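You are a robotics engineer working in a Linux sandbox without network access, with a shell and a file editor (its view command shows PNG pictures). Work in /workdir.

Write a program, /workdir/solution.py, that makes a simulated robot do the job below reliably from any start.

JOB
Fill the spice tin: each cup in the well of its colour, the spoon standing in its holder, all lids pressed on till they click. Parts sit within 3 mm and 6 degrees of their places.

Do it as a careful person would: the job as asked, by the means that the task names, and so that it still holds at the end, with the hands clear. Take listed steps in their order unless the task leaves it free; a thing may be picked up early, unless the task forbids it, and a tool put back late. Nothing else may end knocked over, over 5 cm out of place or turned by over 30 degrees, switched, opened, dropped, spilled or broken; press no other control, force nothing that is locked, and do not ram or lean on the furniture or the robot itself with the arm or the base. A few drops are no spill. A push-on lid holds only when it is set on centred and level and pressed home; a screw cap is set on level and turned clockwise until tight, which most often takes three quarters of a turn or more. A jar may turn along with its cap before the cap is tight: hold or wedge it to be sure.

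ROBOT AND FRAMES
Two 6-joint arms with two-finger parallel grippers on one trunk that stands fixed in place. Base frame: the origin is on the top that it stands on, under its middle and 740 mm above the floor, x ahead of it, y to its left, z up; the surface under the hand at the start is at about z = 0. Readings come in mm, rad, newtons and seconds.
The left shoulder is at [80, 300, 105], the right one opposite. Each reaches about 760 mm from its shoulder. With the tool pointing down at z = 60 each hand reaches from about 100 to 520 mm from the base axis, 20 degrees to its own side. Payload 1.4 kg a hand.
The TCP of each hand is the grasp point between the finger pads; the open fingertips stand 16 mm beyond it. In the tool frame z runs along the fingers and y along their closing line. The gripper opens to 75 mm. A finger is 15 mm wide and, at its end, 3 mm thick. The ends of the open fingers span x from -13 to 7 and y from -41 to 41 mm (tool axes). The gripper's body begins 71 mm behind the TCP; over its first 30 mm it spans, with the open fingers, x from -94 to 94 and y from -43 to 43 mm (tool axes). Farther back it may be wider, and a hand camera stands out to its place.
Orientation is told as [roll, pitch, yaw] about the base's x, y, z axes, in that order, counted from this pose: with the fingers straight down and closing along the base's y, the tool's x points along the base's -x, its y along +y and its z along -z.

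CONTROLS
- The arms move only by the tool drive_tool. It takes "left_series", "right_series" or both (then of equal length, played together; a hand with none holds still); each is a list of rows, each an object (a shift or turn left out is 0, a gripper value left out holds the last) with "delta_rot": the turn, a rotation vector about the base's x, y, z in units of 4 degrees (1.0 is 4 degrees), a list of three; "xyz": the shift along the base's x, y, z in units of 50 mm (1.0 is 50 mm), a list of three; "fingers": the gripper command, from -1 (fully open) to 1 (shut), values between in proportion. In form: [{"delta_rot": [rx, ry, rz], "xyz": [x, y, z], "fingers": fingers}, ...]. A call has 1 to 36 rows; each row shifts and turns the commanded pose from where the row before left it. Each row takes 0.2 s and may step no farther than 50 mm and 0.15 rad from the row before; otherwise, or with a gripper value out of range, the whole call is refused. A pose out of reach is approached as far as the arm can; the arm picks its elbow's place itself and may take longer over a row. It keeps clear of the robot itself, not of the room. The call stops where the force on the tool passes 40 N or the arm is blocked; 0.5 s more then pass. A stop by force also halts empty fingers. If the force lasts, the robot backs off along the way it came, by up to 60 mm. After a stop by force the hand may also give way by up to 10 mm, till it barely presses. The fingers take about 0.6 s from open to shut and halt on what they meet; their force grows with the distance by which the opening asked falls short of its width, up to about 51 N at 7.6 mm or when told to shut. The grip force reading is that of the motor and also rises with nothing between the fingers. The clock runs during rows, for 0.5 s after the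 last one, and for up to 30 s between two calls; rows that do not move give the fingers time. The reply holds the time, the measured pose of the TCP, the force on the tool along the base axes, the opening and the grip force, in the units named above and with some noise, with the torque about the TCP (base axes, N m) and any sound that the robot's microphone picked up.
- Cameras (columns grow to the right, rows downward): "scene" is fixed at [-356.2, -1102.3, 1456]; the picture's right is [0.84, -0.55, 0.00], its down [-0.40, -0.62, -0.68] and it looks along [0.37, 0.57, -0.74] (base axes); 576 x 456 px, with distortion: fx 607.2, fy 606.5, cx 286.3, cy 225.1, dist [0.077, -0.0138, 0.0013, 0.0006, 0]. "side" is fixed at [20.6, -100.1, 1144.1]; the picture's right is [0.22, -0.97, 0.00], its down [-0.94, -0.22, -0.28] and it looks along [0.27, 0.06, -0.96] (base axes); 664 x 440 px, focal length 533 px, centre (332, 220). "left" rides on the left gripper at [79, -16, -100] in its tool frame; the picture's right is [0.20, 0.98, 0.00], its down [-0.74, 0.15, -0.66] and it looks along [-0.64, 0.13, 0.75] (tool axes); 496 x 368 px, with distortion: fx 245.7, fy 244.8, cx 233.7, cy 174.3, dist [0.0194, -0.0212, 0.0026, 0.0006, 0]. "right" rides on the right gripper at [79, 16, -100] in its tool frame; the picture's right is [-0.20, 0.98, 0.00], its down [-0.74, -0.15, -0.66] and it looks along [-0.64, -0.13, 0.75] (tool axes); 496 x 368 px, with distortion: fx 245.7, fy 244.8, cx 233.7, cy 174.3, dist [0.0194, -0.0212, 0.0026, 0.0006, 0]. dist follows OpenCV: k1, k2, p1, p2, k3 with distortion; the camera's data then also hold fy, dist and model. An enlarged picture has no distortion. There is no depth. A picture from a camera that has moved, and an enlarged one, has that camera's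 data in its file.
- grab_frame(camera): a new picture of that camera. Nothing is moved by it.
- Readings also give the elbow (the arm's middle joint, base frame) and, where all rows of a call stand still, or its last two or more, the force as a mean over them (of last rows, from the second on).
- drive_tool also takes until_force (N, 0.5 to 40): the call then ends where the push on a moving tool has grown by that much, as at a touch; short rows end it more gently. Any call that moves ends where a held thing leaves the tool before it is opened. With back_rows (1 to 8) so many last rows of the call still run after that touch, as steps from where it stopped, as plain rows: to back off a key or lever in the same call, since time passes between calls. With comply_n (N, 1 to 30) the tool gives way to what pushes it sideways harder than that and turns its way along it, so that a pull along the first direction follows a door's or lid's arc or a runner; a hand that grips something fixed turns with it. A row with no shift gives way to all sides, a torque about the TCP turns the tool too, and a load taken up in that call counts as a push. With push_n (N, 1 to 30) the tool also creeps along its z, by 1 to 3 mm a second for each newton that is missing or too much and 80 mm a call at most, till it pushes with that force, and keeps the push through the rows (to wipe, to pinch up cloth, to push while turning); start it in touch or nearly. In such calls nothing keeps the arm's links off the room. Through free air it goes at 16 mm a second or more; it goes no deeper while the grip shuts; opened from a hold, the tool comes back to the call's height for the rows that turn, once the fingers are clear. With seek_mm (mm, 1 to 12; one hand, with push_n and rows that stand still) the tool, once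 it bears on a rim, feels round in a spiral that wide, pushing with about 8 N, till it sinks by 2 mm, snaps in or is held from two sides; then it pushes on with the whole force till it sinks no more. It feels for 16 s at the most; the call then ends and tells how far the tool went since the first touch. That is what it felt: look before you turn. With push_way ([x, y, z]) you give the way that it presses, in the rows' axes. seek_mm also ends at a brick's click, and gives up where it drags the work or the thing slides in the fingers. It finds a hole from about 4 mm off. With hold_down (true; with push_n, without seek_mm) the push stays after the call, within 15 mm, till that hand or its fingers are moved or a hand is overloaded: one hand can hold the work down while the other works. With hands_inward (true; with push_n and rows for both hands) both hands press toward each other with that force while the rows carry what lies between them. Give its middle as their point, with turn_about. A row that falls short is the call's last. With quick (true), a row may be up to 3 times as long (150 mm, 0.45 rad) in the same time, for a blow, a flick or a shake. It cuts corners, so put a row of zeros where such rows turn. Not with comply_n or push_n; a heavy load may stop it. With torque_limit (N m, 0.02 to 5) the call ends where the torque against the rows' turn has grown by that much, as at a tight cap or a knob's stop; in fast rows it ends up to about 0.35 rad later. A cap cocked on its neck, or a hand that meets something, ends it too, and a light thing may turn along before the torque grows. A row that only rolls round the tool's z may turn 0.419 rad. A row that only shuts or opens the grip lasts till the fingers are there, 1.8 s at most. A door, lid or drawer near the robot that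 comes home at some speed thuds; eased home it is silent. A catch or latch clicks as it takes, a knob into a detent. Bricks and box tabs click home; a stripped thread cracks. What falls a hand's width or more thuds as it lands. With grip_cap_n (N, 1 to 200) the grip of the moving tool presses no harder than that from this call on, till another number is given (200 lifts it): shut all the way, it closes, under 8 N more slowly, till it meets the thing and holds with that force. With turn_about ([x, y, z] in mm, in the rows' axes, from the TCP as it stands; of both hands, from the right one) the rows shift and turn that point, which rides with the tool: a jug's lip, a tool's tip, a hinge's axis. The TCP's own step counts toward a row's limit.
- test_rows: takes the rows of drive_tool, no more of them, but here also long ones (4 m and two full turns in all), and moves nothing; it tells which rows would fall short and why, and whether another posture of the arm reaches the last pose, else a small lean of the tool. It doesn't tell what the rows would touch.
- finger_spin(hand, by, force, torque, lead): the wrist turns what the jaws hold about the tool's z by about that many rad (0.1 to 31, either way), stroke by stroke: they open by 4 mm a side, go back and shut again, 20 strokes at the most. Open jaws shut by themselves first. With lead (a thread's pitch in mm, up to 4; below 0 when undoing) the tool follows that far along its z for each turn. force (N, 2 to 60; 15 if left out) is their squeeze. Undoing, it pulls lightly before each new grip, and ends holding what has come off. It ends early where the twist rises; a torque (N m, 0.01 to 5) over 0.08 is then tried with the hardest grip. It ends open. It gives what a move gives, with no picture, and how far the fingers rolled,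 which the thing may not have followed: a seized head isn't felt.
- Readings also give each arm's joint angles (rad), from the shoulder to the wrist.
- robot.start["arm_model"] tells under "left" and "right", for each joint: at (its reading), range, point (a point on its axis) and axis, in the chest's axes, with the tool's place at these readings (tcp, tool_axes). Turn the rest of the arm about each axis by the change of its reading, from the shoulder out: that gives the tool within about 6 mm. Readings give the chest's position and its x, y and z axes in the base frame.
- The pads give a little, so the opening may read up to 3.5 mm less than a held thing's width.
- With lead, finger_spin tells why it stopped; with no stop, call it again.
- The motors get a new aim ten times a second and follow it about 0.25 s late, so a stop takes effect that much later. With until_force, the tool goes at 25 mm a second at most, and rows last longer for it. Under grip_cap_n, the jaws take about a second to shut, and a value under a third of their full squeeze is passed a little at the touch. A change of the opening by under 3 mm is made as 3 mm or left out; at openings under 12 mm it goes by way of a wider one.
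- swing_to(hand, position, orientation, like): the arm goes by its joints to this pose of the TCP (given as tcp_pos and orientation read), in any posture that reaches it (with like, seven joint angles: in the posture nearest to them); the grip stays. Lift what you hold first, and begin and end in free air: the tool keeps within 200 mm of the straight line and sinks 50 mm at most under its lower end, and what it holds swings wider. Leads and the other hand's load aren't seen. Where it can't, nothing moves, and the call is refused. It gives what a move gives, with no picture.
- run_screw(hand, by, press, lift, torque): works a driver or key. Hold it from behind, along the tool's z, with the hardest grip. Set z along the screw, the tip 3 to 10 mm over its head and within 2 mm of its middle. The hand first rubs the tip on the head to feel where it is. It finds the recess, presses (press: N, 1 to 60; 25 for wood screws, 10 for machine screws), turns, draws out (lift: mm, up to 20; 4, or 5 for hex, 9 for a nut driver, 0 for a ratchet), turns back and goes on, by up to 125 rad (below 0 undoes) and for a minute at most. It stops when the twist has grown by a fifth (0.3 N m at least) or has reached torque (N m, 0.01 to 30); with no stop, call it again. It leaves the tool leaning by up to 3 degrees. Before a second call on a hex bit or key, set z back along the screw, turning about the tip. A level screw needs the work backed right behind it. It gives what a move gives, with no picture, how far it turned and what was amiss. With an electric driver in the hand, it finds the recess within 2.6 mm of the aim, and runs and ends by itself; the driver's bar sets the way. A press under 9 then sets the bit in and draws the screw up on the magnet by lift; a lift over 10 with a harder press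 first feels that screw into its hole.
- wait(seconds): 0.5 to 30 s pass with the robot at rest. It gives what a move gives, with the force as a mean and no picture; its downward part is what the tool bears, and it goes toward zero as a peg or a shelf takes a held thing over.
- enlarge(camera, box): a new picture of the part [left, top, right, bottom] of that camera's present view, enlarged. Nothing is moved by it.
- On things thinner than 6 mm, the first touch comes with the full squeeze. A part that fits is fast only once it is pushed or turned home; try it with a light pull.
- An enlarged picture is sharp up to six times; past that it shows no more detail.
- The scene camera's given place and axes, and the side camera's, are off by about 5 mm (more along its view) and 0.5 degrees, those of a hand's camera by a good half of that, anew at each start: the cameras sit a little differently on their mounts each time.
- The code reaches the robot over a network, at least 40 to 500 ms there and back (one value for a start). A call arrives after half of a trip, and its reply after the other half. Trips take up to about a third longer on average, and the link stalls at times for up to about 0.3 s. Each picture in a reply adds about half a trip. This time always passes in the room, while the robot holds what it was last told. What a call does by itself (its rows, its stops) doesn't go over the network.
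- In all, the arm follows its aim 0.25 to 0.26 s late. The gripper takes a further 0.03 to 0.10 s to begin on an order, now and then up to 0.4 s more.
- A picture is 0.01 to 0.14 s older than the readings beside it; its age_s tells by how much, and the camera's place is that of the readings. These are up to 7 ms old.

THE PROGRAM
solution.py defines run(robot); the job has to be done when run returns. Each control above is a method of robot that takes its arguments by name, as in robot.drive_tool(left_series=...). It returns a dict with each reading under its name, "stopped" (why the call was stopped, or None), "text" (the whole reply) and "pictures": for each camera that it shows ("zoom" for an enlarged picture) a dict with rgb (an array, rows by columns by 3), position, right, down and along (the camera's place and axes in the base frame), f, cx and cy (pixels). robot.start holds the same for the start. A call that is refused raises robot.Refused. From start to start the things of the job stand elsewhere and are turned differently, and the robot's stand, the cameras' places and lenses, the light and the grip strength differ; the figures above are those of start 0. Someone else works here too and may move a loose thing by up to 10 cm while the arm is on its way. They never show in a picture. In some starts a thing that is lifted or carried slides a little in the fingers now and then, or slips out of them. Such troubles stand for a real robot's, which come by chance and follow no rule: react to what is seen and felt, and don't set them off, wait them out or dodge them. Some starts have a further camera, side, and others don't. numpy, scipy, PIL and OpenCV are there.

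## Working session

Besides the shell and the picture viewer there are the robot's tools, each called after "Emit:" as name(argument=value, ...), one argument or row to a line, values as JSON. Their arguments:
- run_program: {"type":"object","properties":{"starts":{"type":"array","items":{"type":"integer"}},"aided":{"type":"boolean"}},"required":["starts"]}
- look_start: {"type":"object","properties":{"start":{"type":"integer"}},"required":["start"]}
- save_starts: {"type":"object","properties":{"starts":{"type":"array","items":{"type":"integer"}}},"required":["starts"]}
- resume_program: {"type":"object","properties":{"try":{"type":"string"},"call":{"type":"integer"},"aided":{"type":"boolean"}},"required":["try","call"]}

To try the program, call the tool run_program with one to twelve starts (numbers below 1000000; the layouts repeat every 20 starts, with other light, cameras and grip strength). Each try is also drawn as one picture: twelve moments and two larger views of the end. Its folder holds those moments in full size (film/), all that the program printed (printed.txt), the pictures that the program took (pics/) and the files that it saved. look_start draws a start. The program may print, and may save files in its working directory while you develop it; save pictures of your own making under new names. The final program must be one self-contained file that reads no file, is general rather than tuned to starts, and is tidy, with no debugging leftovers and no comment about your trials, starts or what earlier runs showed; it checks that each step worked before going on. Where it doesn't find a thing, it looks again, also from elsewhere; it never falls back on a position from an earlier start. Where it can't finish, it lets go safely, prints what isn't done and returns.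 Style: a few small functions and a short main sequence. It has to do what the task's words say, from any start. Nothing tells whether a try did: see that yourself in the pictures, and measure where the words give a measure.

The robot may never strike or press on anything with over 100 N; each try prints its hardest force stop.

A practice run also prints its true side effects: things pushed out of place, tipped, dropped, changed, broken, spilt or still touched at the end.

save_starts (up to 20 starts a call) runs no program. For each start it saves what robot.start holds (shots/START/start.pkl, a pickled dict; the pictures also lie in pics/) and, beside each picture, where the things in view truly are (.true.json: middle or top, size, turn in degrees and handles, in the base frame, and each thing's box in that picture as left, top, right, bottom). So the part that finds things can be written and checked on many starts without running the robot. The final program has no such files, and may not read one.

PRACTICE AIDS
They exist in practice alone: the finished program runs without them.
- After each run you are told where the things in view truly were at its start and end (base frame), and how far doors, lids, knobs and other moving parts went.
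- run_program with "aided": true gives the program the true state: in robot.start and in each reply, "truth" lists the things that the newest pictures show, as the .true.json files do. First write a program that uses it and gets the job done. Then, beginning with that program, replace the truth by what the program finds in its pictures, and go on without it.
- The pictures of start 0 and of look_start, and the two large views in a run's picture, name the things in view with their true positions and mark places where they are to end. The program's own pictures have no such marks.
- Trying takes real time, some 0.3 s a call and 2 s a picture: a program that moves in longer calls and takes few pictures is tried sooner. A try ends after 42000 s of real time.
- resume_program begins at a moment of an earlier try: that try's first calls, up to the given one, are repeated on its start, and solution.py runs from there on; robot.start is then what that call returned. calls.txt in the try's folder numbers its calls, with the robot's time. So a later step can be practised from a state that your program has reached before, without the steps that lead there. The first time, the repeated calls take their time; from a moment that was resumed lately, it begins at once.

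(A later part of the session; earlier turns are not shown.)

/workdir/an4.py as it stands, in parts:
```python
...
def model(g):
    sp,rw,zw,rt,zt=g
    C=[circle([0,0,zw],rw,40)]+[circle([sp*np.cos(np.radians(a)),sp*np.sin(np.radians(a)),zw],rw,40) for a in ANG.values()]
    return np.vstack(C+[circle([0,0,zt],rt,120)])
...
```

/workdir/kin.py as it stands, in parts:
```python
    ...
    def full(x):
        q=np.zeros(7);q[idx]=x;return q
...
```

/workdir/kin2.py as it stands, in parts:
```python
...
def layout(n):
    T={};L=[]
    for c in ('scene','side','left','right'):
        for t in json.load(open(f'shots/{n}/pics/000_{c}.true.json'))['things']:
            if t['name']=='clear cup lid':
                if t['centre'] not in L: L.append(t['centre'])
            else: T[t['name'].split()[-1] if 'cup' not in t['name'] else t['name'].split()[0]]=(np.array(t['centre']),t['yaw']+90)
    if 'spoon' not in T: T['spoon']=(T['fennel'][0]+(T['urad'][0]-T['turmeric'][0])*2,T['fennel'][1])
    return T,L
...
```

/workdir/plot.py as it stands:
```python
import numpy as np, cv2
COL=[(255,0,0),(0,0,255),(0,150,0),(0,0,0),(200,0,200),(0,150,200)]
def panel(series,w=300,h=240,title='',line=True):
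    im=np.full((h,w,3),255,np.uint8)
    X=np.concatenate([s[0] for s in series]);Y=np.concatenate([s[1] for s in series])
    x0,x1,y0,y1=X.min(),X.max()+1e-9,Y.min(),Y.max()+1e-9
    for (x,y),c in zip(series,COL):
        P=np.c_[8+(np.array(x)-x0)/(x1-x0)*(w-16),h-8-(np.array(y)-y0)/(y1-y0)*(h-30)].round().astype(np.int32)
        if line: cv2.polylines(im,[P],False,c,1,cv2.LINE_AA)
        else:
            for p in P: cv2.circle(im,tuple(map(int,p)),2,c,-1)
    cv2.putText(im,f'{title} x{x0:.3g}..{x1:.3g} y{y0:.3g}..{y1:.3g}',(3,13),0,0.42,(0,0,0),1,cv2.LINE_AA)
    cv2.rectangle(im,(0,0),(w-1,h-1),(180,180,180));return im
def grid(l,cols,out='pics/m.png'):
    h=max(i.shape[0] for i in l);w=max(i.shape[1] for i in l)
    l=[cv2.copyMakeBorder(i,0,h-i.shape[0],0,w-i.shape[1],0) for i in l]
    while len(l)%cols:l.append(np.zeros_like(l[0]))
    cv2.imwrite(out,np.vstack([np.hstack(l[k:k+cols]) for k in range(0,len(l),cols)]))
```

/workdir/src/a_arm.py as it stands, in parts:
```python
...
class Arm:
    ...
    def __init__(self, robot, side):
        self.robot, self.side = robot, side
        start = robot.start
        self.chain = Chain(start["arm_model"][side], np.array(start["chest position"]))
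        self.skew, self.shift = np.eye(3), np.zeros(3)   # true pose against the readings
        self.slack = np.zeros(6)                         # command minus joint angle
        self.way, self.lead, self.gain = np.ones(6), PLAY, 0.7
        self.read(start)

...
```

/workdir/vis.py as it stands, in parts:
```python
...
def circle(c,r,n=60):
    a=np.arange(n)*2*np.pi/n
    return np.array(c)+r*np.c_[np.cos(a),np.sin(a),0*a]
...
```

```bash
cd /workdir
cat > src/a_base.py <<'E'
"""Fill the spice tin: the spoon, the seven cups, their lids, and last the big lid."""
import collections
import itertools

import cv2
import numpy as np
from scipy.ndimage import gaussian_filter1d
from scipy.optimize import linear_sum_assignment
from scipy.spatial.transform import Rotation

# Lengths are in mm and angles in degrees, except for joint angles and rotation vectors.
UP = np.array([0.0, 0.0, 1.0])
DOWN = np.diag([-1.0, 1.0, -1.0])          # tool axes with the fingers straight down


class Trouble(Exception):
    """A step did not work out."""


# ---------------------------------------------------------------- geometry

def rot(vector):
    return cv2.Rodrigues(np.asarray(vector, float))[0]


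def rotvec(matrix):
    return Rotation.from_matrix(matrix).as_rotvec()


def unit(vectors):
    return vectors / (np.linalg.norm(vectors, axis=-1, keepdims=True) + 1e-9)


def heading(degrees):
    angle = np.radians(degrees)
    return np.stack([np.cos(angle), np.sin(angle), 0 * angle], -1)


def bearing(vector):
    return np.degrees(np.arctan2(vector[1], vector[0]))


def wrap(degrees, period=360.0):
    return (degrees + period / 2) % period - period / 2


def apart(a, b):
    return float(np.hypot(a[0] - b[0], a[1] - b[1]))


def at_height(point, z):
    return np.array([point[0], point[1], z], float)


def turned(yaw):
    return rot(UP * np.radians(yaw))


def tool_axes(yaw, lean):
    """Tool axes: the fingers lean toward `yaw` and close level across it."""
    return turned(yaw) @ rot([0, -np.radians(lean), 0]) @ DOWN


class Body:
    """Something with a pose, which is kept in the frame of its parent."""

    def __init__(self, place, axes=np.eye(3), parent=None):
        self.place, self.axes, self.parent = np.array(place, float), axes, parent

    def pose(self):
        if self.parent is None:
            return self.place, self.axes
        place, axes = self.parent.pose()
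        return place + axes @ self.place, axes @ self.axes

    def world(self, points):
        place, axes = self.pose()
        return place + points @ axes.T

    def local(self, points):
        place, axes = self.pose()
        return (points - place) @ axes

    def attach(self, parent):
        """Ride on another parent, or on none, from now on."""
        self.place, self.axes = self.pose()
        self.parent = parent
        if parent is not None:
            self.place, self.axes = parent.local(self.place), parent.pose()[1].T @ self.axes

    def rides_on(self, other):
        return self is other or (self.parent is not None and self.parent.rides_on(other))


E
cat > src/b_arm.py <<'E'
# ---------------------------------------------------------------- the arms

JOINTS = [0, 1, 3, 4, 5, 6]                       # the readings that belong to real joints
PLAY = np.array([7, 18, 18, 13, 11, 11]) / 1000   # rad by which friction holds each joint back
FULL_OPEN = 75.0


class Chain:
    """Kinematics of one arm."""

    def __init__(self, model, chest):
        self.rest = np.array(model["at"])[JOINTS]
        self.limits = np.array(model["range"])[JOINTS]
        self.points = np.array(model["point"])[JOINTS] + chest
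        self.axes = unit(np.array(model["axis"])[JOINTS])
        self.tcp = np.array(model["tcp"]) + chest
        self.tool = Rotation.from_matrix(np.array(model["tool_axes"]).T).as_matrix()
        self.base = self.points[0]

    def forward(self, q):
        """TCP, tool axes and Jacobian (with 200 mm to a rad of turn)."""
        turn, shift, points, axes = np.eye(3), np.zeros(3), [], []
        for point, axis, angle in zip(self.points, self.axes, q - self.rest):
            points.append(turn @ point + shift)
            axes.append(turn @ axis)
            turn = turn @ rot(axis * angle)
            shift = points[-1] - turn @ point
        tcp, axes = turn @ self.tcp + shift, np.array(axes)
        return tcp, turn @ self.tool, np.vstack([np.cross(axes, tcp - points).T, 200 * axes.T])

    def inverse(self, tcp, axes, q=None, margin=0.0):
        """Joint angles for a pose, or None if it is out of reach."""
        if q is None:
            q = self.rest.copy()
            q[0] = self.axes[0, 2] * np.radians(bearing(tcp - self.base))
        for _ in range(30):
            here, now, jacobian = self.forward(q)
            error = np.r_[tcp - here, 200 * rotvec(axes @ now.T)]
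            if np.linalg.norm(error) < 0.02:
                return q
            step = np.linalg.solve(jacobian.T @ jacobian + 4 * np.eye(6), jacobian.T @ error)
            q = np.clip(q + step / max(1, 2 * np.abs(step).max()),
                        self.limits[:, 0] + margin, self.limits[:, 1] - margin)
        return None


class Arm(Body):
    """One arm. Its pose is that of the TCP: the readings, corrected by what its camera has seen."""

    def __init__(self, robot, side):
        super().__init__(np.zeros(3))
        self.robot, self.side = robot, side
        self.chain = Chain(robot.start["arm_model"][side], np.array(robot.start["chest position"]))
        self.skew, self.shift = np.eye(3), np.zeros(3)   # true pose against the readings
        self.mount = np.zeros(3)                         # true place of the camera against the given one
        self.slack = np.zeros(6)                         # command minus joint angle
        self.way, self.lead = np.ones(6), PLAY           # how the joints ran in the last landing
        self.read(robot.start)

    def read(self, reply):
        self.read_tcp = np.array(reply[self.side + "_tcp_pos"])
        self.read_axes = Rotation.from_euler("xyz", reply[self.side + "_orientation"]).as_matrix() @ DOWN
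        self.place, self.axes = self.read_tcp + self.shift, self.skew @ self.read_axes
        self.width = reply[self.side + "_grip_width"]
        self.force = np.array(reply[self.side + "_contact_force"])
        coarse = np.array(reply[self.side + "_joint angles"])[JOINTS]
        here, _, jacobian = self.chain.forward(coarse)
        self.q = coarse + np.linalg.pinv(jacobian[:3]) @ (self.read_tcp - here)

    def learn(self):
        """Keep what a fit has changed in the pose as the correction of the readings."""
        self.skew, self.shift = self.axes @ self.read_axes.T, self.place - self.read_tcp

    def joints_for(self, tcp, axes, near=None, margin=0.0):
        return self.chain.inverse(tcp - self.shift, self.skew.T @ axes, near, margin)

    def solve(self, tcp, axes, near=None):
        q = self.joints_for(tcp, axes, near)
        if q is None:
            raise Trouble(f"the {self.side} hand cannot reach {np.round(tcp)}")
        return q

    def drive(self, commands, opening=None, rest=0, **options):
        """Play joint commands as rows, and keep track of the slack in each joint."""
        command = self.q + self.slack
        last, rows = self.chain.forward(command), []
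        for command in commands:
            pose = self.chain.forward(command)
            shift, turn = pose[0] - last[0], rotvec(pose[1] @ last[1].T)
            parts = int(max(np.linalg.norm(shift) / 48, np.linalg.norm(turn) / 0.145)) + 1
            rows += [{"xyz": list(shift / 50 / parts), "delta_rot": list(np.degrees(turn) / 4 / parts)}] * parts
            last = pose
        rows += [{"xyz": [0, 0, 0]}] * rest
        if opening is not None:
            rows = [dict(row, fingers=float(np.clip(1 - 2 * opening / FULL_OPEN, -1, 1))) for row in rows]
        for first in range(0, len(rows), 36):
            reply = self.robot.drive_tool(**{self.side + "_series": rows[first:first + 36]}, **options)
            self.read(reply)
            if reply["stopped"]:
                self.slack = np.zeros(6)
                return reply
        self.slack = command - self.q
        return reply

    def follow(self, path, rest=1, **options):
        """Go through joint postures, leading each joint by its friction."""
        commands, last, lead, before = [], self.q, self.slack.copy(), self.q
        for q in path:
            moves = np.abs(q - last) > 0.001
            lead = np.where(moves, np.sign(q - last) * PLAY, lead)
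            last = np.where(moves, q, last)
            commands.append(last + lead)
        reply = self.drive(commands, rest=rest, **options)
        slid = (np.abs(self.q - before) > 0.01) & (np.abs(self.q - path[-1]) < 0.05)
        self.slack += np.where(slid, 0.3 * (lead - self.slack), 0)
        return reply

    def line(self, tcp, axes=None, pace=15.0, **options):
        """Move straight to a pose, `pace` mm to a row."""
        turn = np.zeros(3) if axes is None else rotvec(axes @ self.axes.T)
        count = int(max(np.linalg.norm(tcp - self.place) / pace, np.linalg.norm(turn) / 0.1)) + 1
        path = [self.q]
        for part in np.arange(1, count + 1) / count:
            path.append(self.solve(self.place + part * (tcp - self.place), rot(part * turn) @ self.axes, path[-1]))
        return self.follow(path[1:], **options)

    def swing(self, tcp, axes, **options):
        """Move by the joints to a pose in free air, without sinking on the way."""
        goal, path = self.solve(tcp, axes), []
        count = int(max(np.linalg.norm(tcp - self.place) / 30, np.abs(goal - self.q).max() / 0.1)) + 2
        for part in np.arange(1, count + 1) / count:
            q = self.q + (goal - self.q) * part
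            here, _, jacobian = self.chain.forward(q)
            sunk = (1 - part) * self.place[2] + part * tcp[2] - here[2] - self.shift[2]
            path.append(q + np.linalg.lstsq(jacobian, np.r_[UP * max(sunk, 0), 0, 0, 0], rcond=0.02)[0])
        return self.follow(path, rest=2, **options)

    def land(self, tcp, axes, rise=12.0, **options):
        """Come down on a pose in one run from a little above, since joints that creep would jump."""
        goal = self.solve(tcp, axes, self.q)
        above = self.solve(tcp + rise * UP, axes, goal)
        way = np.where(goal - above < -0.004, -1, 1)
        above = goal - way * np.maximum(way * (goal - above), 0.014)
        lead = np.where(way == self.way, self.lead, way * PLAY)
        back, rows = above - way * PLAY, int(rise / 5) + 1
        commands = [back, back] + [above + lead + (goal - above) * k / rows for k in range(rows + 1)]
        reply = self.drive(commands, rest=1, **options)
        self.way, self.lead = way, lead + 0.7 * (self.slack - lead)
        return reply

    def grip(self, opening, **options):
        return self.drive([], opening=opening, rest=4, **options)


E
cat > src/c_things.py <<'E'
# ---------------------------------------------------------------- the things

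# A shape has its origin in the middle of its foot. Rings are round edges: (x, y, z, radius).
# Tubes are its bulk: (x, y, bottom, top, inner radius, outer radius). Posts are tubes whose outline shows.
Shape = collections.namedtuple("Shape", "rings tubes posts height")
TRAY = 4.0
WELLS = {"turmeric": np.zeros(3), "urad": 61.3 * heading(-30), "mustard": 61.3 * heading(30),
         "chilli": 61.3 * heading(-90), "cumin": 61.3 * heading(-150), "fennel": 61.3 * heading(90),
         "masoor": 61.3 * heading(150)}          # in the order of the instruction sheet
HOLDER = np.array([80.0, 0.0, 0.0])
TIN = Shape([(x, y, 11.7, 25.7) for x, y, _ in WELLS.values()] + [(0, 0, 50, 96), (0, 0, 50, 95)],
            [(0, 0, 0, 50, 95, 96)], [], 50)
CUP = Shape([(0, 0, 42, 28), (0, 0, 42, 26.5)], [(0, 0, 0, 42, 0, 28)], [], 42)
LID = Shape([(0, 0, 6, 29)], [], [(0, 0, 10, 24, 0, 6)], 24)
BIG_LID = Shape([(0, 0, 30, 100)], [], [(0, 0, 35, 52, 0, 11)], 52)
SPOON = Shape([], [], [(0, 0, 0, 34, 0, 2.5)], 53)
FINGER = np.array([[-39.4, 0, -26.1], [-5.7, 0, 16], [6.7, 0, 16], [7.2, 2.7, 16.5], [7.3, 7.7, -11],
                   [7.3, 19.6, -39.4]])           # outline from the camera's side; y counts from the pad


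def both_fingers(points, opening):
    return [(points + [0, opening / 2, 0]) * [1, side, 1] for side in (1, -1)]


def stroke(start, end, count):
    """Points along a straight edge, and its direction at each."""
    parts = (np.arange(count)[:, None] + 0.7) / (count + 0.4)
    return start + parts * (end - start), np.tile(unit(end - start), (count, 1))


class Thing(Body):
    def __init__(self, name, shape, place, axes=np.eye(3), parent=None):
        super().__init__(place, axes, parent)
        self.name, self.shape = name, shape

    def edges(self, eye):
        """Points and directions of the edges that may show from `eye`; all in the thing's frame."""
        found = []
        for x, y, z, radius in self.shape.rings:
            angles = np.linspace(0, 360, int(12 * np.sqrt(radius)), endpoint=False)
            found.append(([x, y, z] + radius * heading(angles), heading(angles + 90)))
        for x, y, bottom, top, _, radius in self.shape.posts:
            facing = bearing(eye - [x, y, 0])
            arc = facing + np.linspace(-60, 60, 7)
            found.append(([x, y, bottom] + radius * heading(arc), heading(arc + 90)))
            found.append(([x, y, top] - radius * heading(arc), heading(arc + 90)))
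            for side in radius * heading(facing + np.array([-90, 90])):
                found.append(stroke(side + [x, y, bottom], side + [x, y, top], int((top - bottom) / 2) + 1))
        return [np.vstack(part) for part in zip(*found)]

    def hides(self, points, eye, margin):
        """Which points it hides from `eye`, if it were thicker by `margin`."""
        points, eye = self.local(points), self.local(eye)
        hidden, rays = np.zeros(len(points), bool), eye - points
        for x, y, bottom, top, inner, outer in self.shape.tubes + self.shape.posts:
            ends = (np.array([[bottom - margin], [top + margin]]) - points[:, 2]) / (rays[:, 2] + 1e-6)
            first, last = np.sort(np.clip(ends, 0, 1), axis=0)
            start, way = points[:, :2] - [x, y], rays[:, :2]
            closest = np.clip(-(start * way).sum(1) / (way * way).sum(1), first, last)
            reach = np.linalg.norm(start + np.array([closest, first, last])[..., None] * way, axis=2)
            hidden |= (last > first) & (reach[0] < outer + margin) & (reach.max(0) > inner + margin)
        return hidden


class Fingers(Thing):
    def __init__(self, arm):
        super().__init__("fingers", None, np.zeros(3), parent=arm)

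    def edges(self, eye):
        found = [stroke(start, end, count) for outline in both_fingers(FINGER, self.parent.width)
                 for start, end, count in zip(outline, outline[1:], (12, 3, 2, 8, 10))]
        return [np.vstack(part) for part in zip(*found)]


E
cat > src/d_sight.py <<'E'
# ---------------------------------------------------------------- pictures

class View(Body):
    """A picture from a hand's camera. It is good for as long as that hand stands still."""

    def __init__(self, arm, picture):
        axes = Rotation.from_matrix(np.array([picture[key] for key in ("right", "down", "along")]).T).as_matrix()
        super().__init__((picture["position"] - arm.read_tcp) @ arm.read_axes + arm.mount,
                         arm.read_axes.T @ axes, arm)
        self.focal = np.array([picture["f"], picture.get("fy", picture["f"])])
        self.centre = np.array([picture["cx"], picture["cy"]]) - 0.5
        self.rgb = picture["rgb"].astype(np.float32) / 255
        self.size = self.rgb.shape[1::-1]
        if "dist" in picture:
            lens = np.vstack([np.c_[np.diag(self.focal), self.centre], UP])
            maps = cv2.initUndistortRectifyMap(lens, np.array(picture["dist"]), None, lens, self.size, cv2.CV_32F)
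            self.rgb = np.clip(cv2.remap(self.rgb, *maps, cv2.INTER_CUBIC, borderMode=cv2.BORDER_REPLICATE), 0, 1)
        self.lab = cv2.cvtColor(self.rgb, cv2.COLOR_RGB2Lab)
        self.free = self.past_hand()

    def past_hand(self):
        """Mask of the pixels that the camera's own gripper does not cover."""
        free = np.ones(self.size[::-1], np.uint8)
        finger = np.vstack([FINGER, [[7, 0, -62], [7, 30, -62], [-60, 0, -50]]])
        palm = np.array([[-60, -150, -38], [-60, 150, -38], [0, 150, -90], [0, -150, -90]])
        for part in both_fingers(finger, self.parent.width) + [palm]:
            cv2.fillConvexPoly(free, cv2.convexHull(self.pixels(self.parent.world(part)).astype(np.int32)), 0)
        rim = 2 * int(self.focal[0] / 130) + 3
        return cv2.erode(free, np.ones((rim, rim)), borderValue=0).astype(np.float32)

    def pixels(self, points):
        local = self.local(points)
        return local[..., :2] / np.maximum(local[..., 2:], 1) * self.focal + self.centre

    def shows(self, points):
        return sample(self.free, self.pixels(points)[None])[0] > 0.9


def sample(image, pixels):
    return cv2.remap(image, pixels.astype(np.float32), None, cv2.INTER_LINEAR)


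def open_edges(view, thing, things):
    """The thing's edges that nothing hides in the view."""
    eye, axes = view.pose()[0], thing.pose()[1]
    points, ways = thing.edges(thing.local(eye))
    points = thing.world(points)
    seen = view.shows(points)
    for other in things:
        if other.shape is not None:
            seen &= ~other.hides(points, eye, -0.4 if other is thing else 0.8)
    return points[seen], ways[seen] @ axes.T


def edge_errors(view, points, ways, blur):
    """How far the picture's edges lie beside these, how sure that is, and which way that is measured."""
    local = view.local(points)
    across = unit(np.cross(ways, points - view.pose()[0]))
    spots = view.pixels(points)
    along = unit(view.pixels(points + 0.1 * ways) - spots)
    normal = along[:, ::-1] * [1, -1]
    scale = ((view.pixels(points + 0.1 * across) - spots) * normal).sum(1) / 0.1      # pixels to a mm
    spread = np.maximum(blur * np.abs(scale), 0.6)[:, None]
    steps = np.arange(-(3 * spread.max() + 2).round(), 3 * spread.max() + 2, 0.5)
    lines = spots[:, None] + steps[:, None] * normal[:, None]
    colours = sum(sample(view.lab, lines + k * along[:, None]) for k in (-1, 0, 1)) / 3
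    slope = 2 * np.linalg.norm(gaussian_filter1d(colours, 1.2, axis=1, order=1), axis=2)
    left, middle, right = slope[:, :-2], slope[:, 1:-1], slope[:, 2:]
    peak = (middle > left) & (middle >= right) & (sample(view.free, lines[:, 1:-1]) > 0.9)
    where = steps[1:-1] + 0.25 * np.clip((left - right) / np.minimum(left + right - 2 * middle, -1e-6), -1, 1)
    weight = peak * middle ** 2 / (middle ** 2 + 9) * np.exp(-0.5 * (where / spread) ** 2)
    total = weight.sum(1)
    return (weight * where).sum(1) / (total + 1e-9) / scale, total / (total + 0.15), across


def fit(views, things, freedom, blurs=(3, 2.2, 1.6, 1.2, 0.9, 0.7, 0.5, 0.4, 0.4), others=()):
    """Move bodies till the things' edges match the views; tell for each thing how much of it matches.

    `freedom` gives, for each body that may move, how unsure its turn and its place are."""
    sure = np.concatenate([1 / (np.r_[np.radians(turn), shift] + 1e-5) ** 2 for turn, shift in freedom.values()])
    moved, support = np.zeros(len(sure)), {}
    for blur in blurs:
        normal, pull = np.diag(sure), -sure * moved
        support = {thing: np.zeros(2) for thing in things}
        for view, thing in itertools.product(views, things):
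            points, ways = open_edges(view, thing, list(things) + list(others))
            if len(points) < 3:
                continue
            errors, weights, across = edge_errors(view, points, ways, blur)
            support[thing] += weights.sum(), len(points)
            rows = np.hstack([(int(thing.rides_on(body)) - view.rides_on(body)) * leverage(body, points, across)
                              for body in freedom])
            weights = weights / (0.5 + blur) ** 2
            normal += rows.T @ (weights[:, None] * rows)
            pull += rows.T @ (weights * errors)
        step = np.linalg.solve(normal, pull)
        moved += step
        for body, change in zip(freedom, step.reshape(-1, 6)):
            body.axes, body.place = rot(change[:3]) @ body.axes, body.place + change[3:]
    return {thing: (matched / max(count, 1), count) for thing, (matched, count) in support.items()}


def leverage(body, points, across):
    """How a turn and a shift of the body, in its parent's axes, move points along `across`."""
    axes = np.eye(3) if body.parent is None else body.parent.pose()[1]
    return np.hstack([np.cross(points - body.pose()[0], across) @ axes, across @ axes])


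def calibrate(arm, views):
    """Find where the camera truly sits, from the outline of the fingers in pictures of different scenes."""
    view = views[-1]
    view.lab = cv2.cvtColor(np.max([each.rgb for each in views], axis=0), cv2.COLOR_RGB2Lab)
    view.free, before = np.ones_like(view.free), view.place
    fit([view], [Fingers(arm)], {view: ([0, 0, 0], [4, 4, 4])}, (5, 5, 4, 3, 2, 1.5, 1, 0.7, 0.5))
    arm.mount = arm.mount + view.place - before


E
rm src/a_arm.py
cat > dev.py <<'E'
import pickle,glob,json,sys,time
for _f in sorted(glob.glob('/workdir/src/[a-y]*.py')): exec(compile(open(_f).read(),_f,'exec'))
from plot import grid
class Fake:
    def __init__(s,start): s.start=start
def frames(run,tag=None):
    """yield (arms, side, picture, entry) along a Spy log"""
    d=pickle.load(open(f'/workdir/runs/{run}/log.pkl','rb'));F=Fake(d['start']);A={s:Arm(F,s) for s in('left','right')}
    for l in d['log']:
        r=l['r']
        if 'left_tcp_pos' in r:
            for a in A.values(): a.read(r)
        if r.get('pictures') and (tag is None or l['tag']==tag): yield A,l['kw']['camera'],list(r['pictures'].values())[0],l
def overlay(view,things,s=2,gamma=.7,others=()):
    im=cv2.resize((255*view.rgb**gamma).astype(np.uint8)[...,::-1],None,fx=s,fy=s,interpolation=cv2.INTER_CUBIC)
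    for t in things:
        P,_=open_edges(view,t,list(things)+list(others))
        for u in view.pixels(P): cv2.circle(im,(int(round((u[0]+.5)*s-.5)),int(round((u[1]+.5)*s-.5))),1 if s>2 else 0,(0,255,0),-1)
    cs,_=cv2.findContours(cv2.resize(view.free,None,fx=s,fy=s).astype(np.uint8),cv2.RETR_LIST,cv2.CHAIN_APPROX_SIMPLE);cv2.drawContours(im,cs,-1,(255,0,255),1)
    return im
def truth(n):
    T=[]
    for c in ('scene','side','left','right'):
        try: L=json.load(open(f'/workdir/shots/{n%20}/pics/000_{c}.true.json'))['things']
        except FileNotFoundError: continue
        for t in L:
            if not any(t['centre']==u['centre'] for u in T): T.append(t)
    return T
def as_things(T):
    out=[]
    for t in T:
        n=t['name'];sh=TIN if 'tin' in n.split() else LID if 'clear' in n else BIG_LID if 'big' in n else SPOON if 'spoon' in n else CUP if 'cup' in n else None
        if sh: out.append(Thing(n.split()[0] if sh is CUP else {id(TIN):'tin',id(LID):'lid',id(BIG_LID):'big lid',id(SPOON):'spoon'}[id(sh)],sh,at_height(t['centre'],t['foot_top_z'][0]),turned(t['yaw']+90)))
    return out
np.set_printoptions(precision=2,suppress=True,linewidth=170)
E
cat > t1.py <<'E'
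from dev import *
V0,off=pickle.load(open('fing2.pkl','rb'));i=0
for f in sorted(glob.glob('runs/008_start*')):
    V={'left':[],'right':[]}
    for A,s,p,l in frames(f[5:],'survey'): V[s].append(View(A[s],p))
    for s in V:
        t=time.time();calibrate(A[s],V[s]);print(f,s,A[s].mount,A[s].mount-off[i],round(time.time()-t,2));i+=1
E
python t1.py
```

```text
runs/008_start0 left [-0.25  0.17  4.74] [-0.4   0.05  1.  ] 0.02
runs/008_start0 right [ 1.1  -1.29  0.7 ] [-0.53 -0.4   0.67] 0.02
runs/008_start1 left [-1.46 -0.58  1.21] [-0.59  0.04  1.41] 0.01
runs/008_start1 right [5.25 0.01 2.17] [-0.39  0.07  1.  ] 0.01
runs/008_start10 left [1.53 2.08 3.88] [-1.16  0.2   2.36] 0.01
runs/008_start10 right [ 5.51 -2.39 -1.43] [-0.46 -0.2   1.13] 0.01
runs/008_start13 left [4.7  0.31 0.11] [-0.26  0.41  0.98] 0.02
runs/008_start13 right [ 2.25  0.77 -1.33] [-0.8  -0.03  1.51] 0.01
runs/008_start17 left [-1.04  0.87  0.49] [-0.48 -0.05  1.24] 0.01
runs/008_start17 right [-5.05 -1.05  2.82] [-0.27  0.    0.78] 0.01
runs/008_start19 left [ 2.58 -0.87  2.81] [-0.01 -0.02  0.65] 0.01
runs/008_start19 right [ 1.06 -1.09 -2.7 ] [-0.49 -0.34  1.77] 0.01
runs/008_start2 left [ 4.85 -0.38  1.59] [-0.64  0.2   1.13] 0.02
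runs/008_start2 right [ 0.75  3.04 -2.  ] [-0.74  0.11  1.12] 0.01
runs/008_start4 left [-2.35 -1.5   4.93] [-0.37 -0.25  0.58] 0.01
runs/008_start4 right [ 2.22  2.86 -0.89] [-0.76 -0.25  1.55] 0.01
runs/008_start5 left [1.49 0.48 3.3 ] [-0.53 -0.03  0.92] 0.01
runs/008_start5 right [ 1.47  2.91 -0.43] [-0.4  -0.03  0.93] 0.01
runs/008_start6 left [1.82 1.36 5.36] [-1.15  0.14  2.02] 0.01
runs/008_start6 right [ 2.52 -1.59  2.4 ] [-0.6   0.21  1.29] 0.01
runs/008_start7 left [ 4.91  0.39 -1.91] [-0.72  0.07  1.44] 0.01
runs/008_start7 right [ 5.85 -3.34 -1.01] [-0.59  0.02  0.82] 0.01
runs/008_start9 left [-1.6  -2.92  6.83] [ 1.61 -5.06  7.62] 0.01
runs/008_start9 right [-1.03  0.13  1.96] [ 0.03 -0.28 -0.09] 0.01
```

```bash
cd /workdir && cat > t1.py <<'E'
from dev import *
V0,off=pickle.load(open('fing2.pkl','rb'));i=0;out=[];E=[]
FINGER[:]=V0
for f in sorted(glob.glob('runs/008_start*')):
    V={'left':[],'right':[]}
    for A,s,p,l in frames(f[5:],'survey'): V[s].append(View(A[s],p))
    for s in V:
        t=time.time();calibrate(A[s],V[s]);E.append(A[s].mount-off[i]);i+=1
        v=V[s][-1];v.rgb=np.max([x.rgb for x in V[s]],0)
        if f[-2:] in('t9','10'): out.append(overlay(v,[Fingers(A[s])],3)[330:800,200:1100])
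print(np.array(E).round(1).T)
grid(out,2,'pics/m.jpg')
E
python t1.py
```

```text
[[ 0.  -0.2 -0.1  0.  -0.7 -0.   0.2 -0.4 -0.1  0.1  0.4 -0.1 -0.3 -0.3  0.  -0.3 -0.1 -0.  -0.7 -0.1 -0.3 -0.2  2.   0.1]
 [-0.  -0.4 -0.1  0.1  0.1 -0.1  0.3  0.1 -0.1  0.  -0.1 -0.3  0.2  0.2 -0.3 -0.1 -0.1  0.   0.   0.3  0.   0.  -5.1 -0.1]
 [ 0.2  0.1  0.3  0.2  1.5  0.3  0.2  0.5  0.4  0.  -0.1  0.9  0.5  0.2 -0.2  0.7  0.2  0.2  1.2  0.4  0.5  0.   6.9 -0. ]]
```

View /workdir/pics/m.jpg

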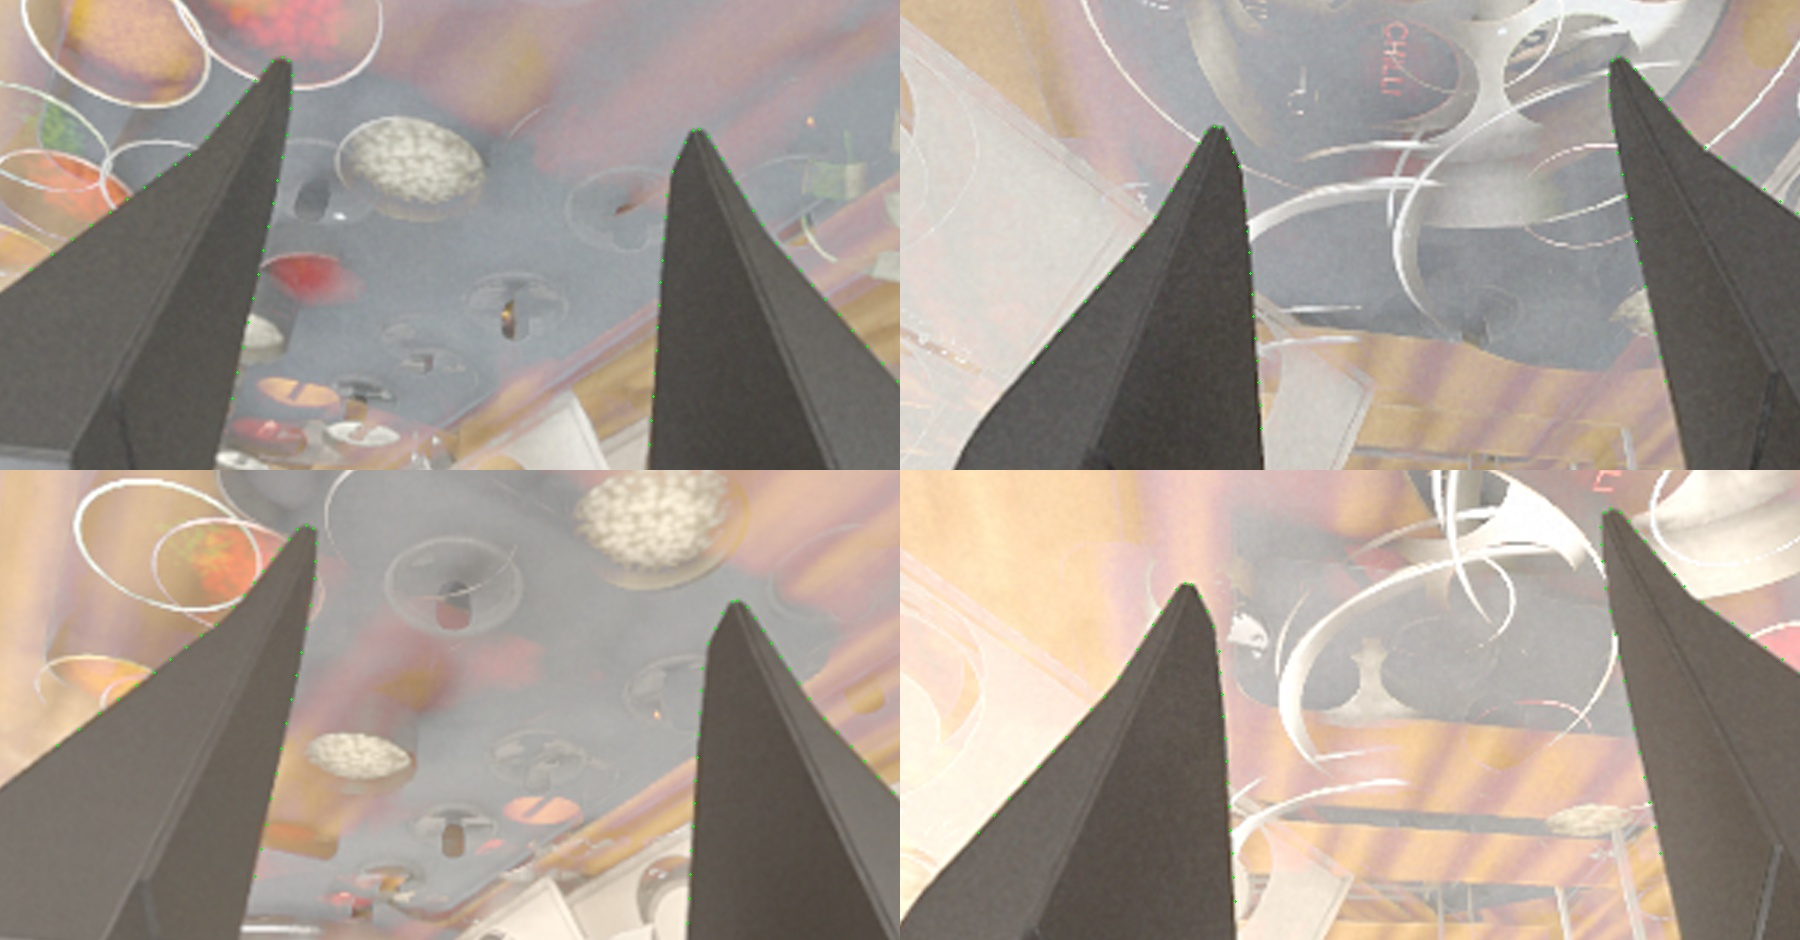

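```bash
cd /workdir && python - <<'E'
s=open('src/c_things.py').read()
s=s.replace("""FINGER = np.array([[-39.4, 0, -26.1], [-5.7, 0, 16], [6.7, 0, 16], [7.2, 2.7, 16.5], [7.3, 7.7, -11],
                   [7.3, 19.6, -39.4]])  ""","""FINGER = np.array([[-39.4, 1, -26.1], [-5.7, 0, 15.9], [6.7, 0, 16], [7.2, 2.7, 17.1], [7.3, 7.7, -11],
                   [7.3, 19.6, -39.4]])  """)
open('src/c_things.py','w').write(s)
E
cat > src/e_spot.py <<'E'
# ---------------------------------------------------------------- spotting things

CELL = 1.5          # mm to a pixel of a plan


class Plan:
    """A view redrawn as from straight above, true to scale for what lies at height z."""

    def __init__(self, view, z):
        eye, axes = view.pose()
        steps = np.arange(-240, 240, CELL)
        middle = eye + 110 * unit(at_height(axes[:, 2], 0))
        self.points = np.dstack(np.meshgrid(middle[0] + steps, middle[1] + steps, z))
        pixels = view.pixels(self.points)
        steep = unit(eye - self.points)[..., 2] > 0.4
        self.free = (sample(view.free, pixels) > 0.9) & steep
        self.lab, self.rgb = sample(view.lab, pixels), sample(view.rgb, pixels)

    def rings(self, radius):
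        """For each place: how much of a circle round it lies on edges, and how much of it is in view."""
        smooth = cv2.GaussianBlur(self.lab, None, 0.7)
        across, down = (cv2.Sobel(smooth, -1, *way) / 8 for way in ((1, 0), (0, 1)))
        xx, yy, xy = (across ** 2).sum(2), (down ** 2).sum(2), (across * down).sum(2)
        steps = CELL * np.arange(-int(radius / CELL) - 4, int(radius / CELL) + 5)
        x, y = np.meshgrid(steps, steps)
        ring = np.exp(-0.5 * ((np.hypot(x, y) - radius) / 1.5) ** 2)
        ring, twice = ring / ring.sum(), 2 * np.arctan2(y, x)
        weight = self.free / (xx + yy + 4)
        return (spread((xx - yy) * weight, ring * np.cos(twice)) + spread(2 * xy * weight, ring * np.sin(twice)),
                spread(self.free, ring))

    def peaks(self, score, least, spacing):
        size = 2 * int(spacing / CELL) + 1
        found = np.argwhere((score > least) & (score == cv2.dilate(score, np.ones((size, size)))))
        return sorted(map(tuple, found), key=lambda cell: -score[cell])

    def colour(self, place, radius):
        near = self.free & (np.linalg.norm(self.points[..., :2] - place[:2], axis=2) < radius)
        return np.median(self.rgb[near], axis=0) if near.sum() > 20 else None


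def spread(image, kernel):
    return cv2.filter2D(image.astype(np.float32), -1, kernel, borderType=cv2.BORDER_CONSTANT)


def disc(diameter):
    size = 2 * int(diameter / CELL / 2) + 1
    return cv2.getStructuringElement(cv2.MORPH_ELLIPSE, (size, size))


E
cat > t2.py <<'E'
from dev import *
out=[]
for run in ('008_start7','008_start2'):
  for k,(A,s,p,l) in enumerate(frames(run,'survey')):
    if k not in (0,1,3,6): continue
    v=View(A[s],p);P=Plan(v,46 if k<3 else 12);sc,seen=P.rings(27.2 if k<3 else 25.7)
    im=(255*P.rgb*P.free[...,None]).astype(np.uint8)[...,::-1].copy();sc=sc/np.maximum(seen,.6)
    for c in P.peaks(sc,.25,20): cv2.circle(im,(int(c[1]),int(c[0])),18,(0,255,0));cv2.putText(im,'%.2f'%sc[c],(int(c[1])-12,int(c[0])),0,.4,(255,255,255))
    out+=[im,cv2.cvtColor(np.clip(sc*300,0,255).astype(np.uint8),cv2.COLOR_GRAY2BGR)]
grid(out,4,'pics/m.jpg')
E
python t2.py
```

```text
(no output)
```

View /workdir/pics/m.jpg

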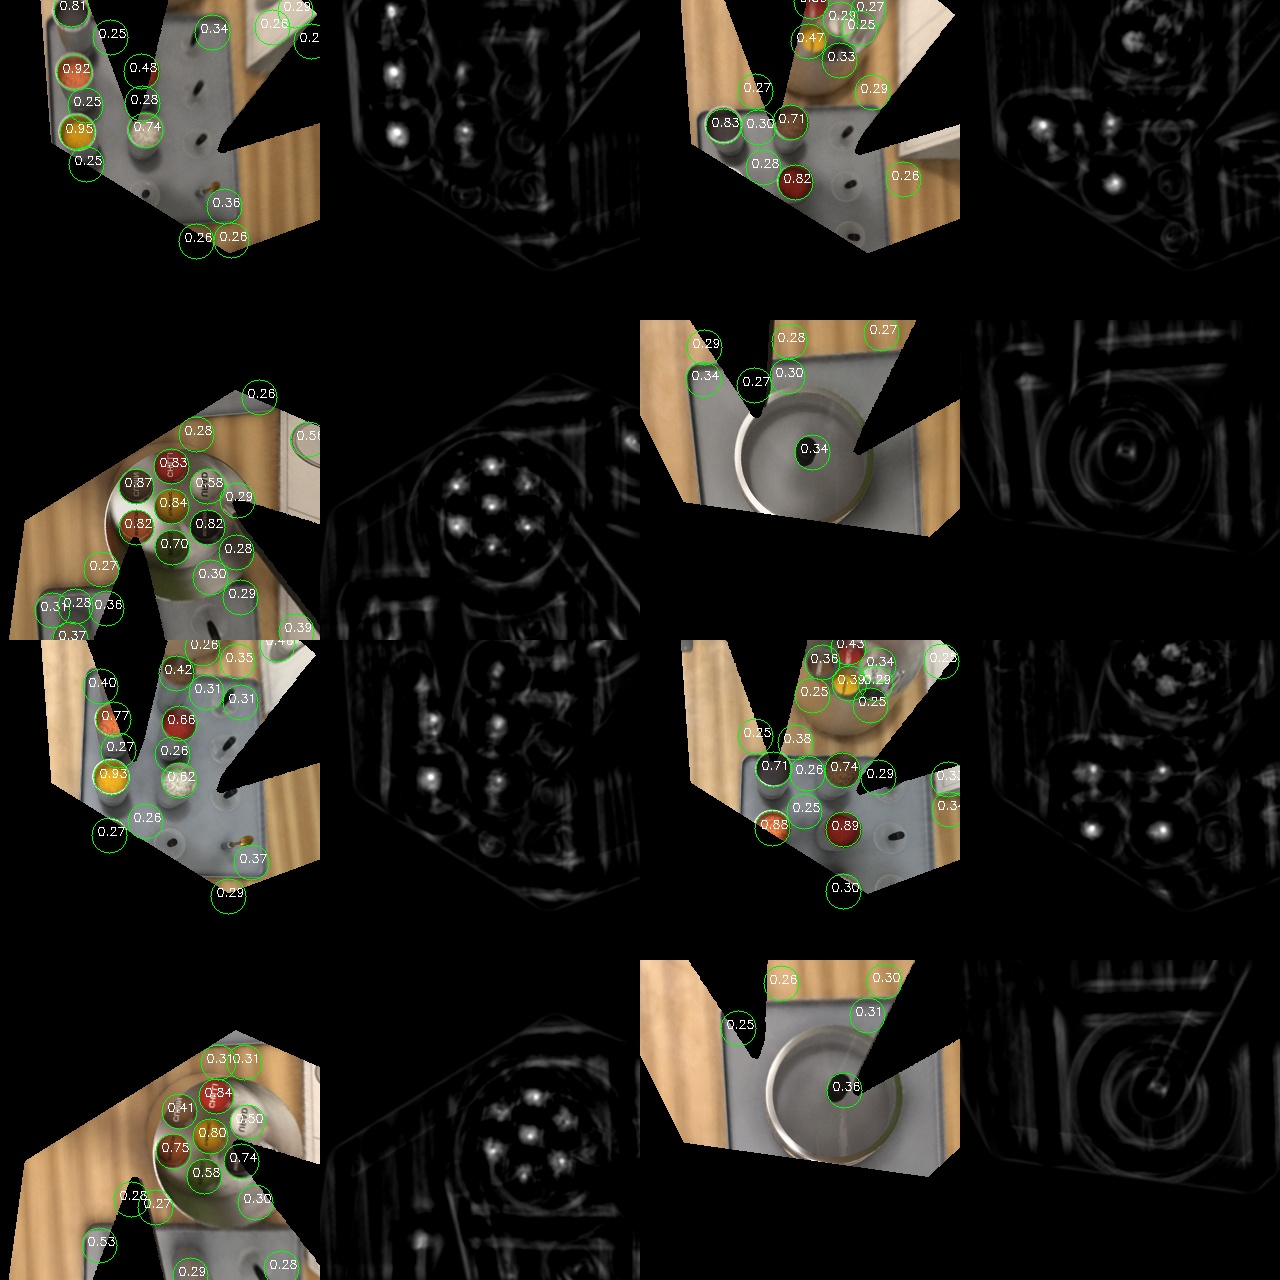

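```bash
cd /workdir && cat > t3.py <<'E'
from dev import *
C=collections.defaultdict(list);W=collections.defaultdict(list)
for f in sorted(glob.glob('runs/008_start*')):
  n=int(f.split('start')[1]);T=as_things(truth(n));tin=[t for t in T if t.shape is TIN][0]
  for k,(A,s,p,l) in enumerate(frames(f[5:],'survey')):
    if k>4: continue
    v=View(A[s],p)
    for z,r,D,L in((46,27.2,C,[(t.name,t.place) for t in T if t.shape is CUP]),(11.7,25.7,W,[(n_,tin.world(w)) for n_,w in WELLS.items()])):
      P=Plan(v,z);sc,seen=P.rings(r);sc=sc/np.maximum(seen,.6)
      for c in P.peaks(sc,.55,20):
        nm,pl=min(L,key=lambda x:apart(x[1],P.points[c]))
        if apart(pl,P.points[c])<25:
            col=P.colour(P.points[c],17)
            if col is not None: D[nm].append(col)
im=np.full((800,1600,3),255,np.uint8)
for j,D in enumerate((C,W)):
  for nm,L in D.items():
    L=np.array(L);F=np.c_[np.log((L[:,0]+.02)/(L[:,1]+.02)),np.log((L[:,2]+.02)/(L[:,1]+.02)),np.log(L.max(1))]
    print(j,nm,len(L),(np.median(L,0)*255).round(),np.median(F,0),F.std(0),F.min(0),F.max(0))
    for x,c in zip(F,L): cv2.circle(im,(int(j*800+200+x[0]*300),int(200-x[1]*330)),5,[int(255*a) for a in c[::-1]],-1)
cv2.imwrite('pics/m.png',cv2.resize(im,None,fx=.7,fy=.7))
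E
python t3.py
```

```text
0 turmeric 17 [204. 153.  28.] [ 0.3  -1.57 -0.22] [0.02 0.05 0.07] [ 0.28 -1.65 -0.31] [ 0.33 -1.44 -0.08]
0 masoor 22 [193.  99.  56.] [ 0.65 -0.52 -0.28] [0.05 0.11 0.1 ] [ 0.61 -0.8  -0.55] [ 0.76 -0.41 -0.14]
0 chilli 30 [133.  39.  30.] [ 1.14 -0.22 -0.65] [0.06 0.04 0.14] [ 1.   -0.28 -1.09] [ 1.29 -0.15 -0.43]
0 urad 19 [181. 173. 155.] [ 0.05 -0.12 -0.34] [0.02 0.02 0.11] [ 0.02 -0.15 -0.58] [ 0.09 -0.09 -0.18]
0 mustard 25 [60. 54. 51.] [ 0.11 -0.05 -1.45] [0.04 0.02 0.23] [ 0.06 -0.1  -2.05] [ 0.23  0.   -1.23]
0 cumin 26 [85. 60. 41.] [ 0.33 -0.37 -1.1 ] [0.03 0.06 0.14] [ 0.28 -0.5  -1.37] [ 0.43 -0.26 -0.87]
0 fennel 10 [120. 141.  75.] [-0.16 -0.58 -0.59] [0.02 0.03 0.08] [-0.19 -0.65 -0.79] [-0.12 -0.54 -0.49]
1 turmeric 28 [179. 130.  25.] [ 0.3  -1.46 -0.35] [0.04 0.2  0.18] [ 0.24 -1.9  -0.68] [ 0.42 -1.16 -0.07]
1 chilli 12 [142.  43.  34.] [ 1.11 -0.2  -0.59] [0.08 0.03 0.1 ] [ 1.01 -0.26 -0.75] [ 1.33 -0.13 -0.39]
1 masoor 15 [152.  77.  41.] [ 0.63 -0.57 -0.52] [0.06 0.08 0.2 ] [ 0.51 -0.72 -0.99] [ 0.78 -0.39 -0.2 ]
1 mustard 21 [42. 32. 30.] [ 0.2  -0.05 -1.81] [0.05 0.03 0.21] [ 0.13 -0.1  -2.27] [ 0.33 -0.02 -1.61]
1 fennel 19 [ 90. 100.  46.] [-0.14 -0.71 -0.94] [0.04 0.03 0.27] [-0.17 -0.76 -1.57] [-0.01 -0.64 -0.62]
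1 urad 7 [184. 160. 139.] [ 0.08 -0.13 -0.32] [0.05 0.03 0.2 ] [ 0.03 -0.17 -0.77] [ 0.19 -0.07 -0.23]
1 cumin 7 [92. 65. 47.] [ 0.3  -0.31 -1.02] [0.03 0.04 0.14] [ 0.24 -0.37 -1.29] [ 0.33 -0.22 -0.84]
```

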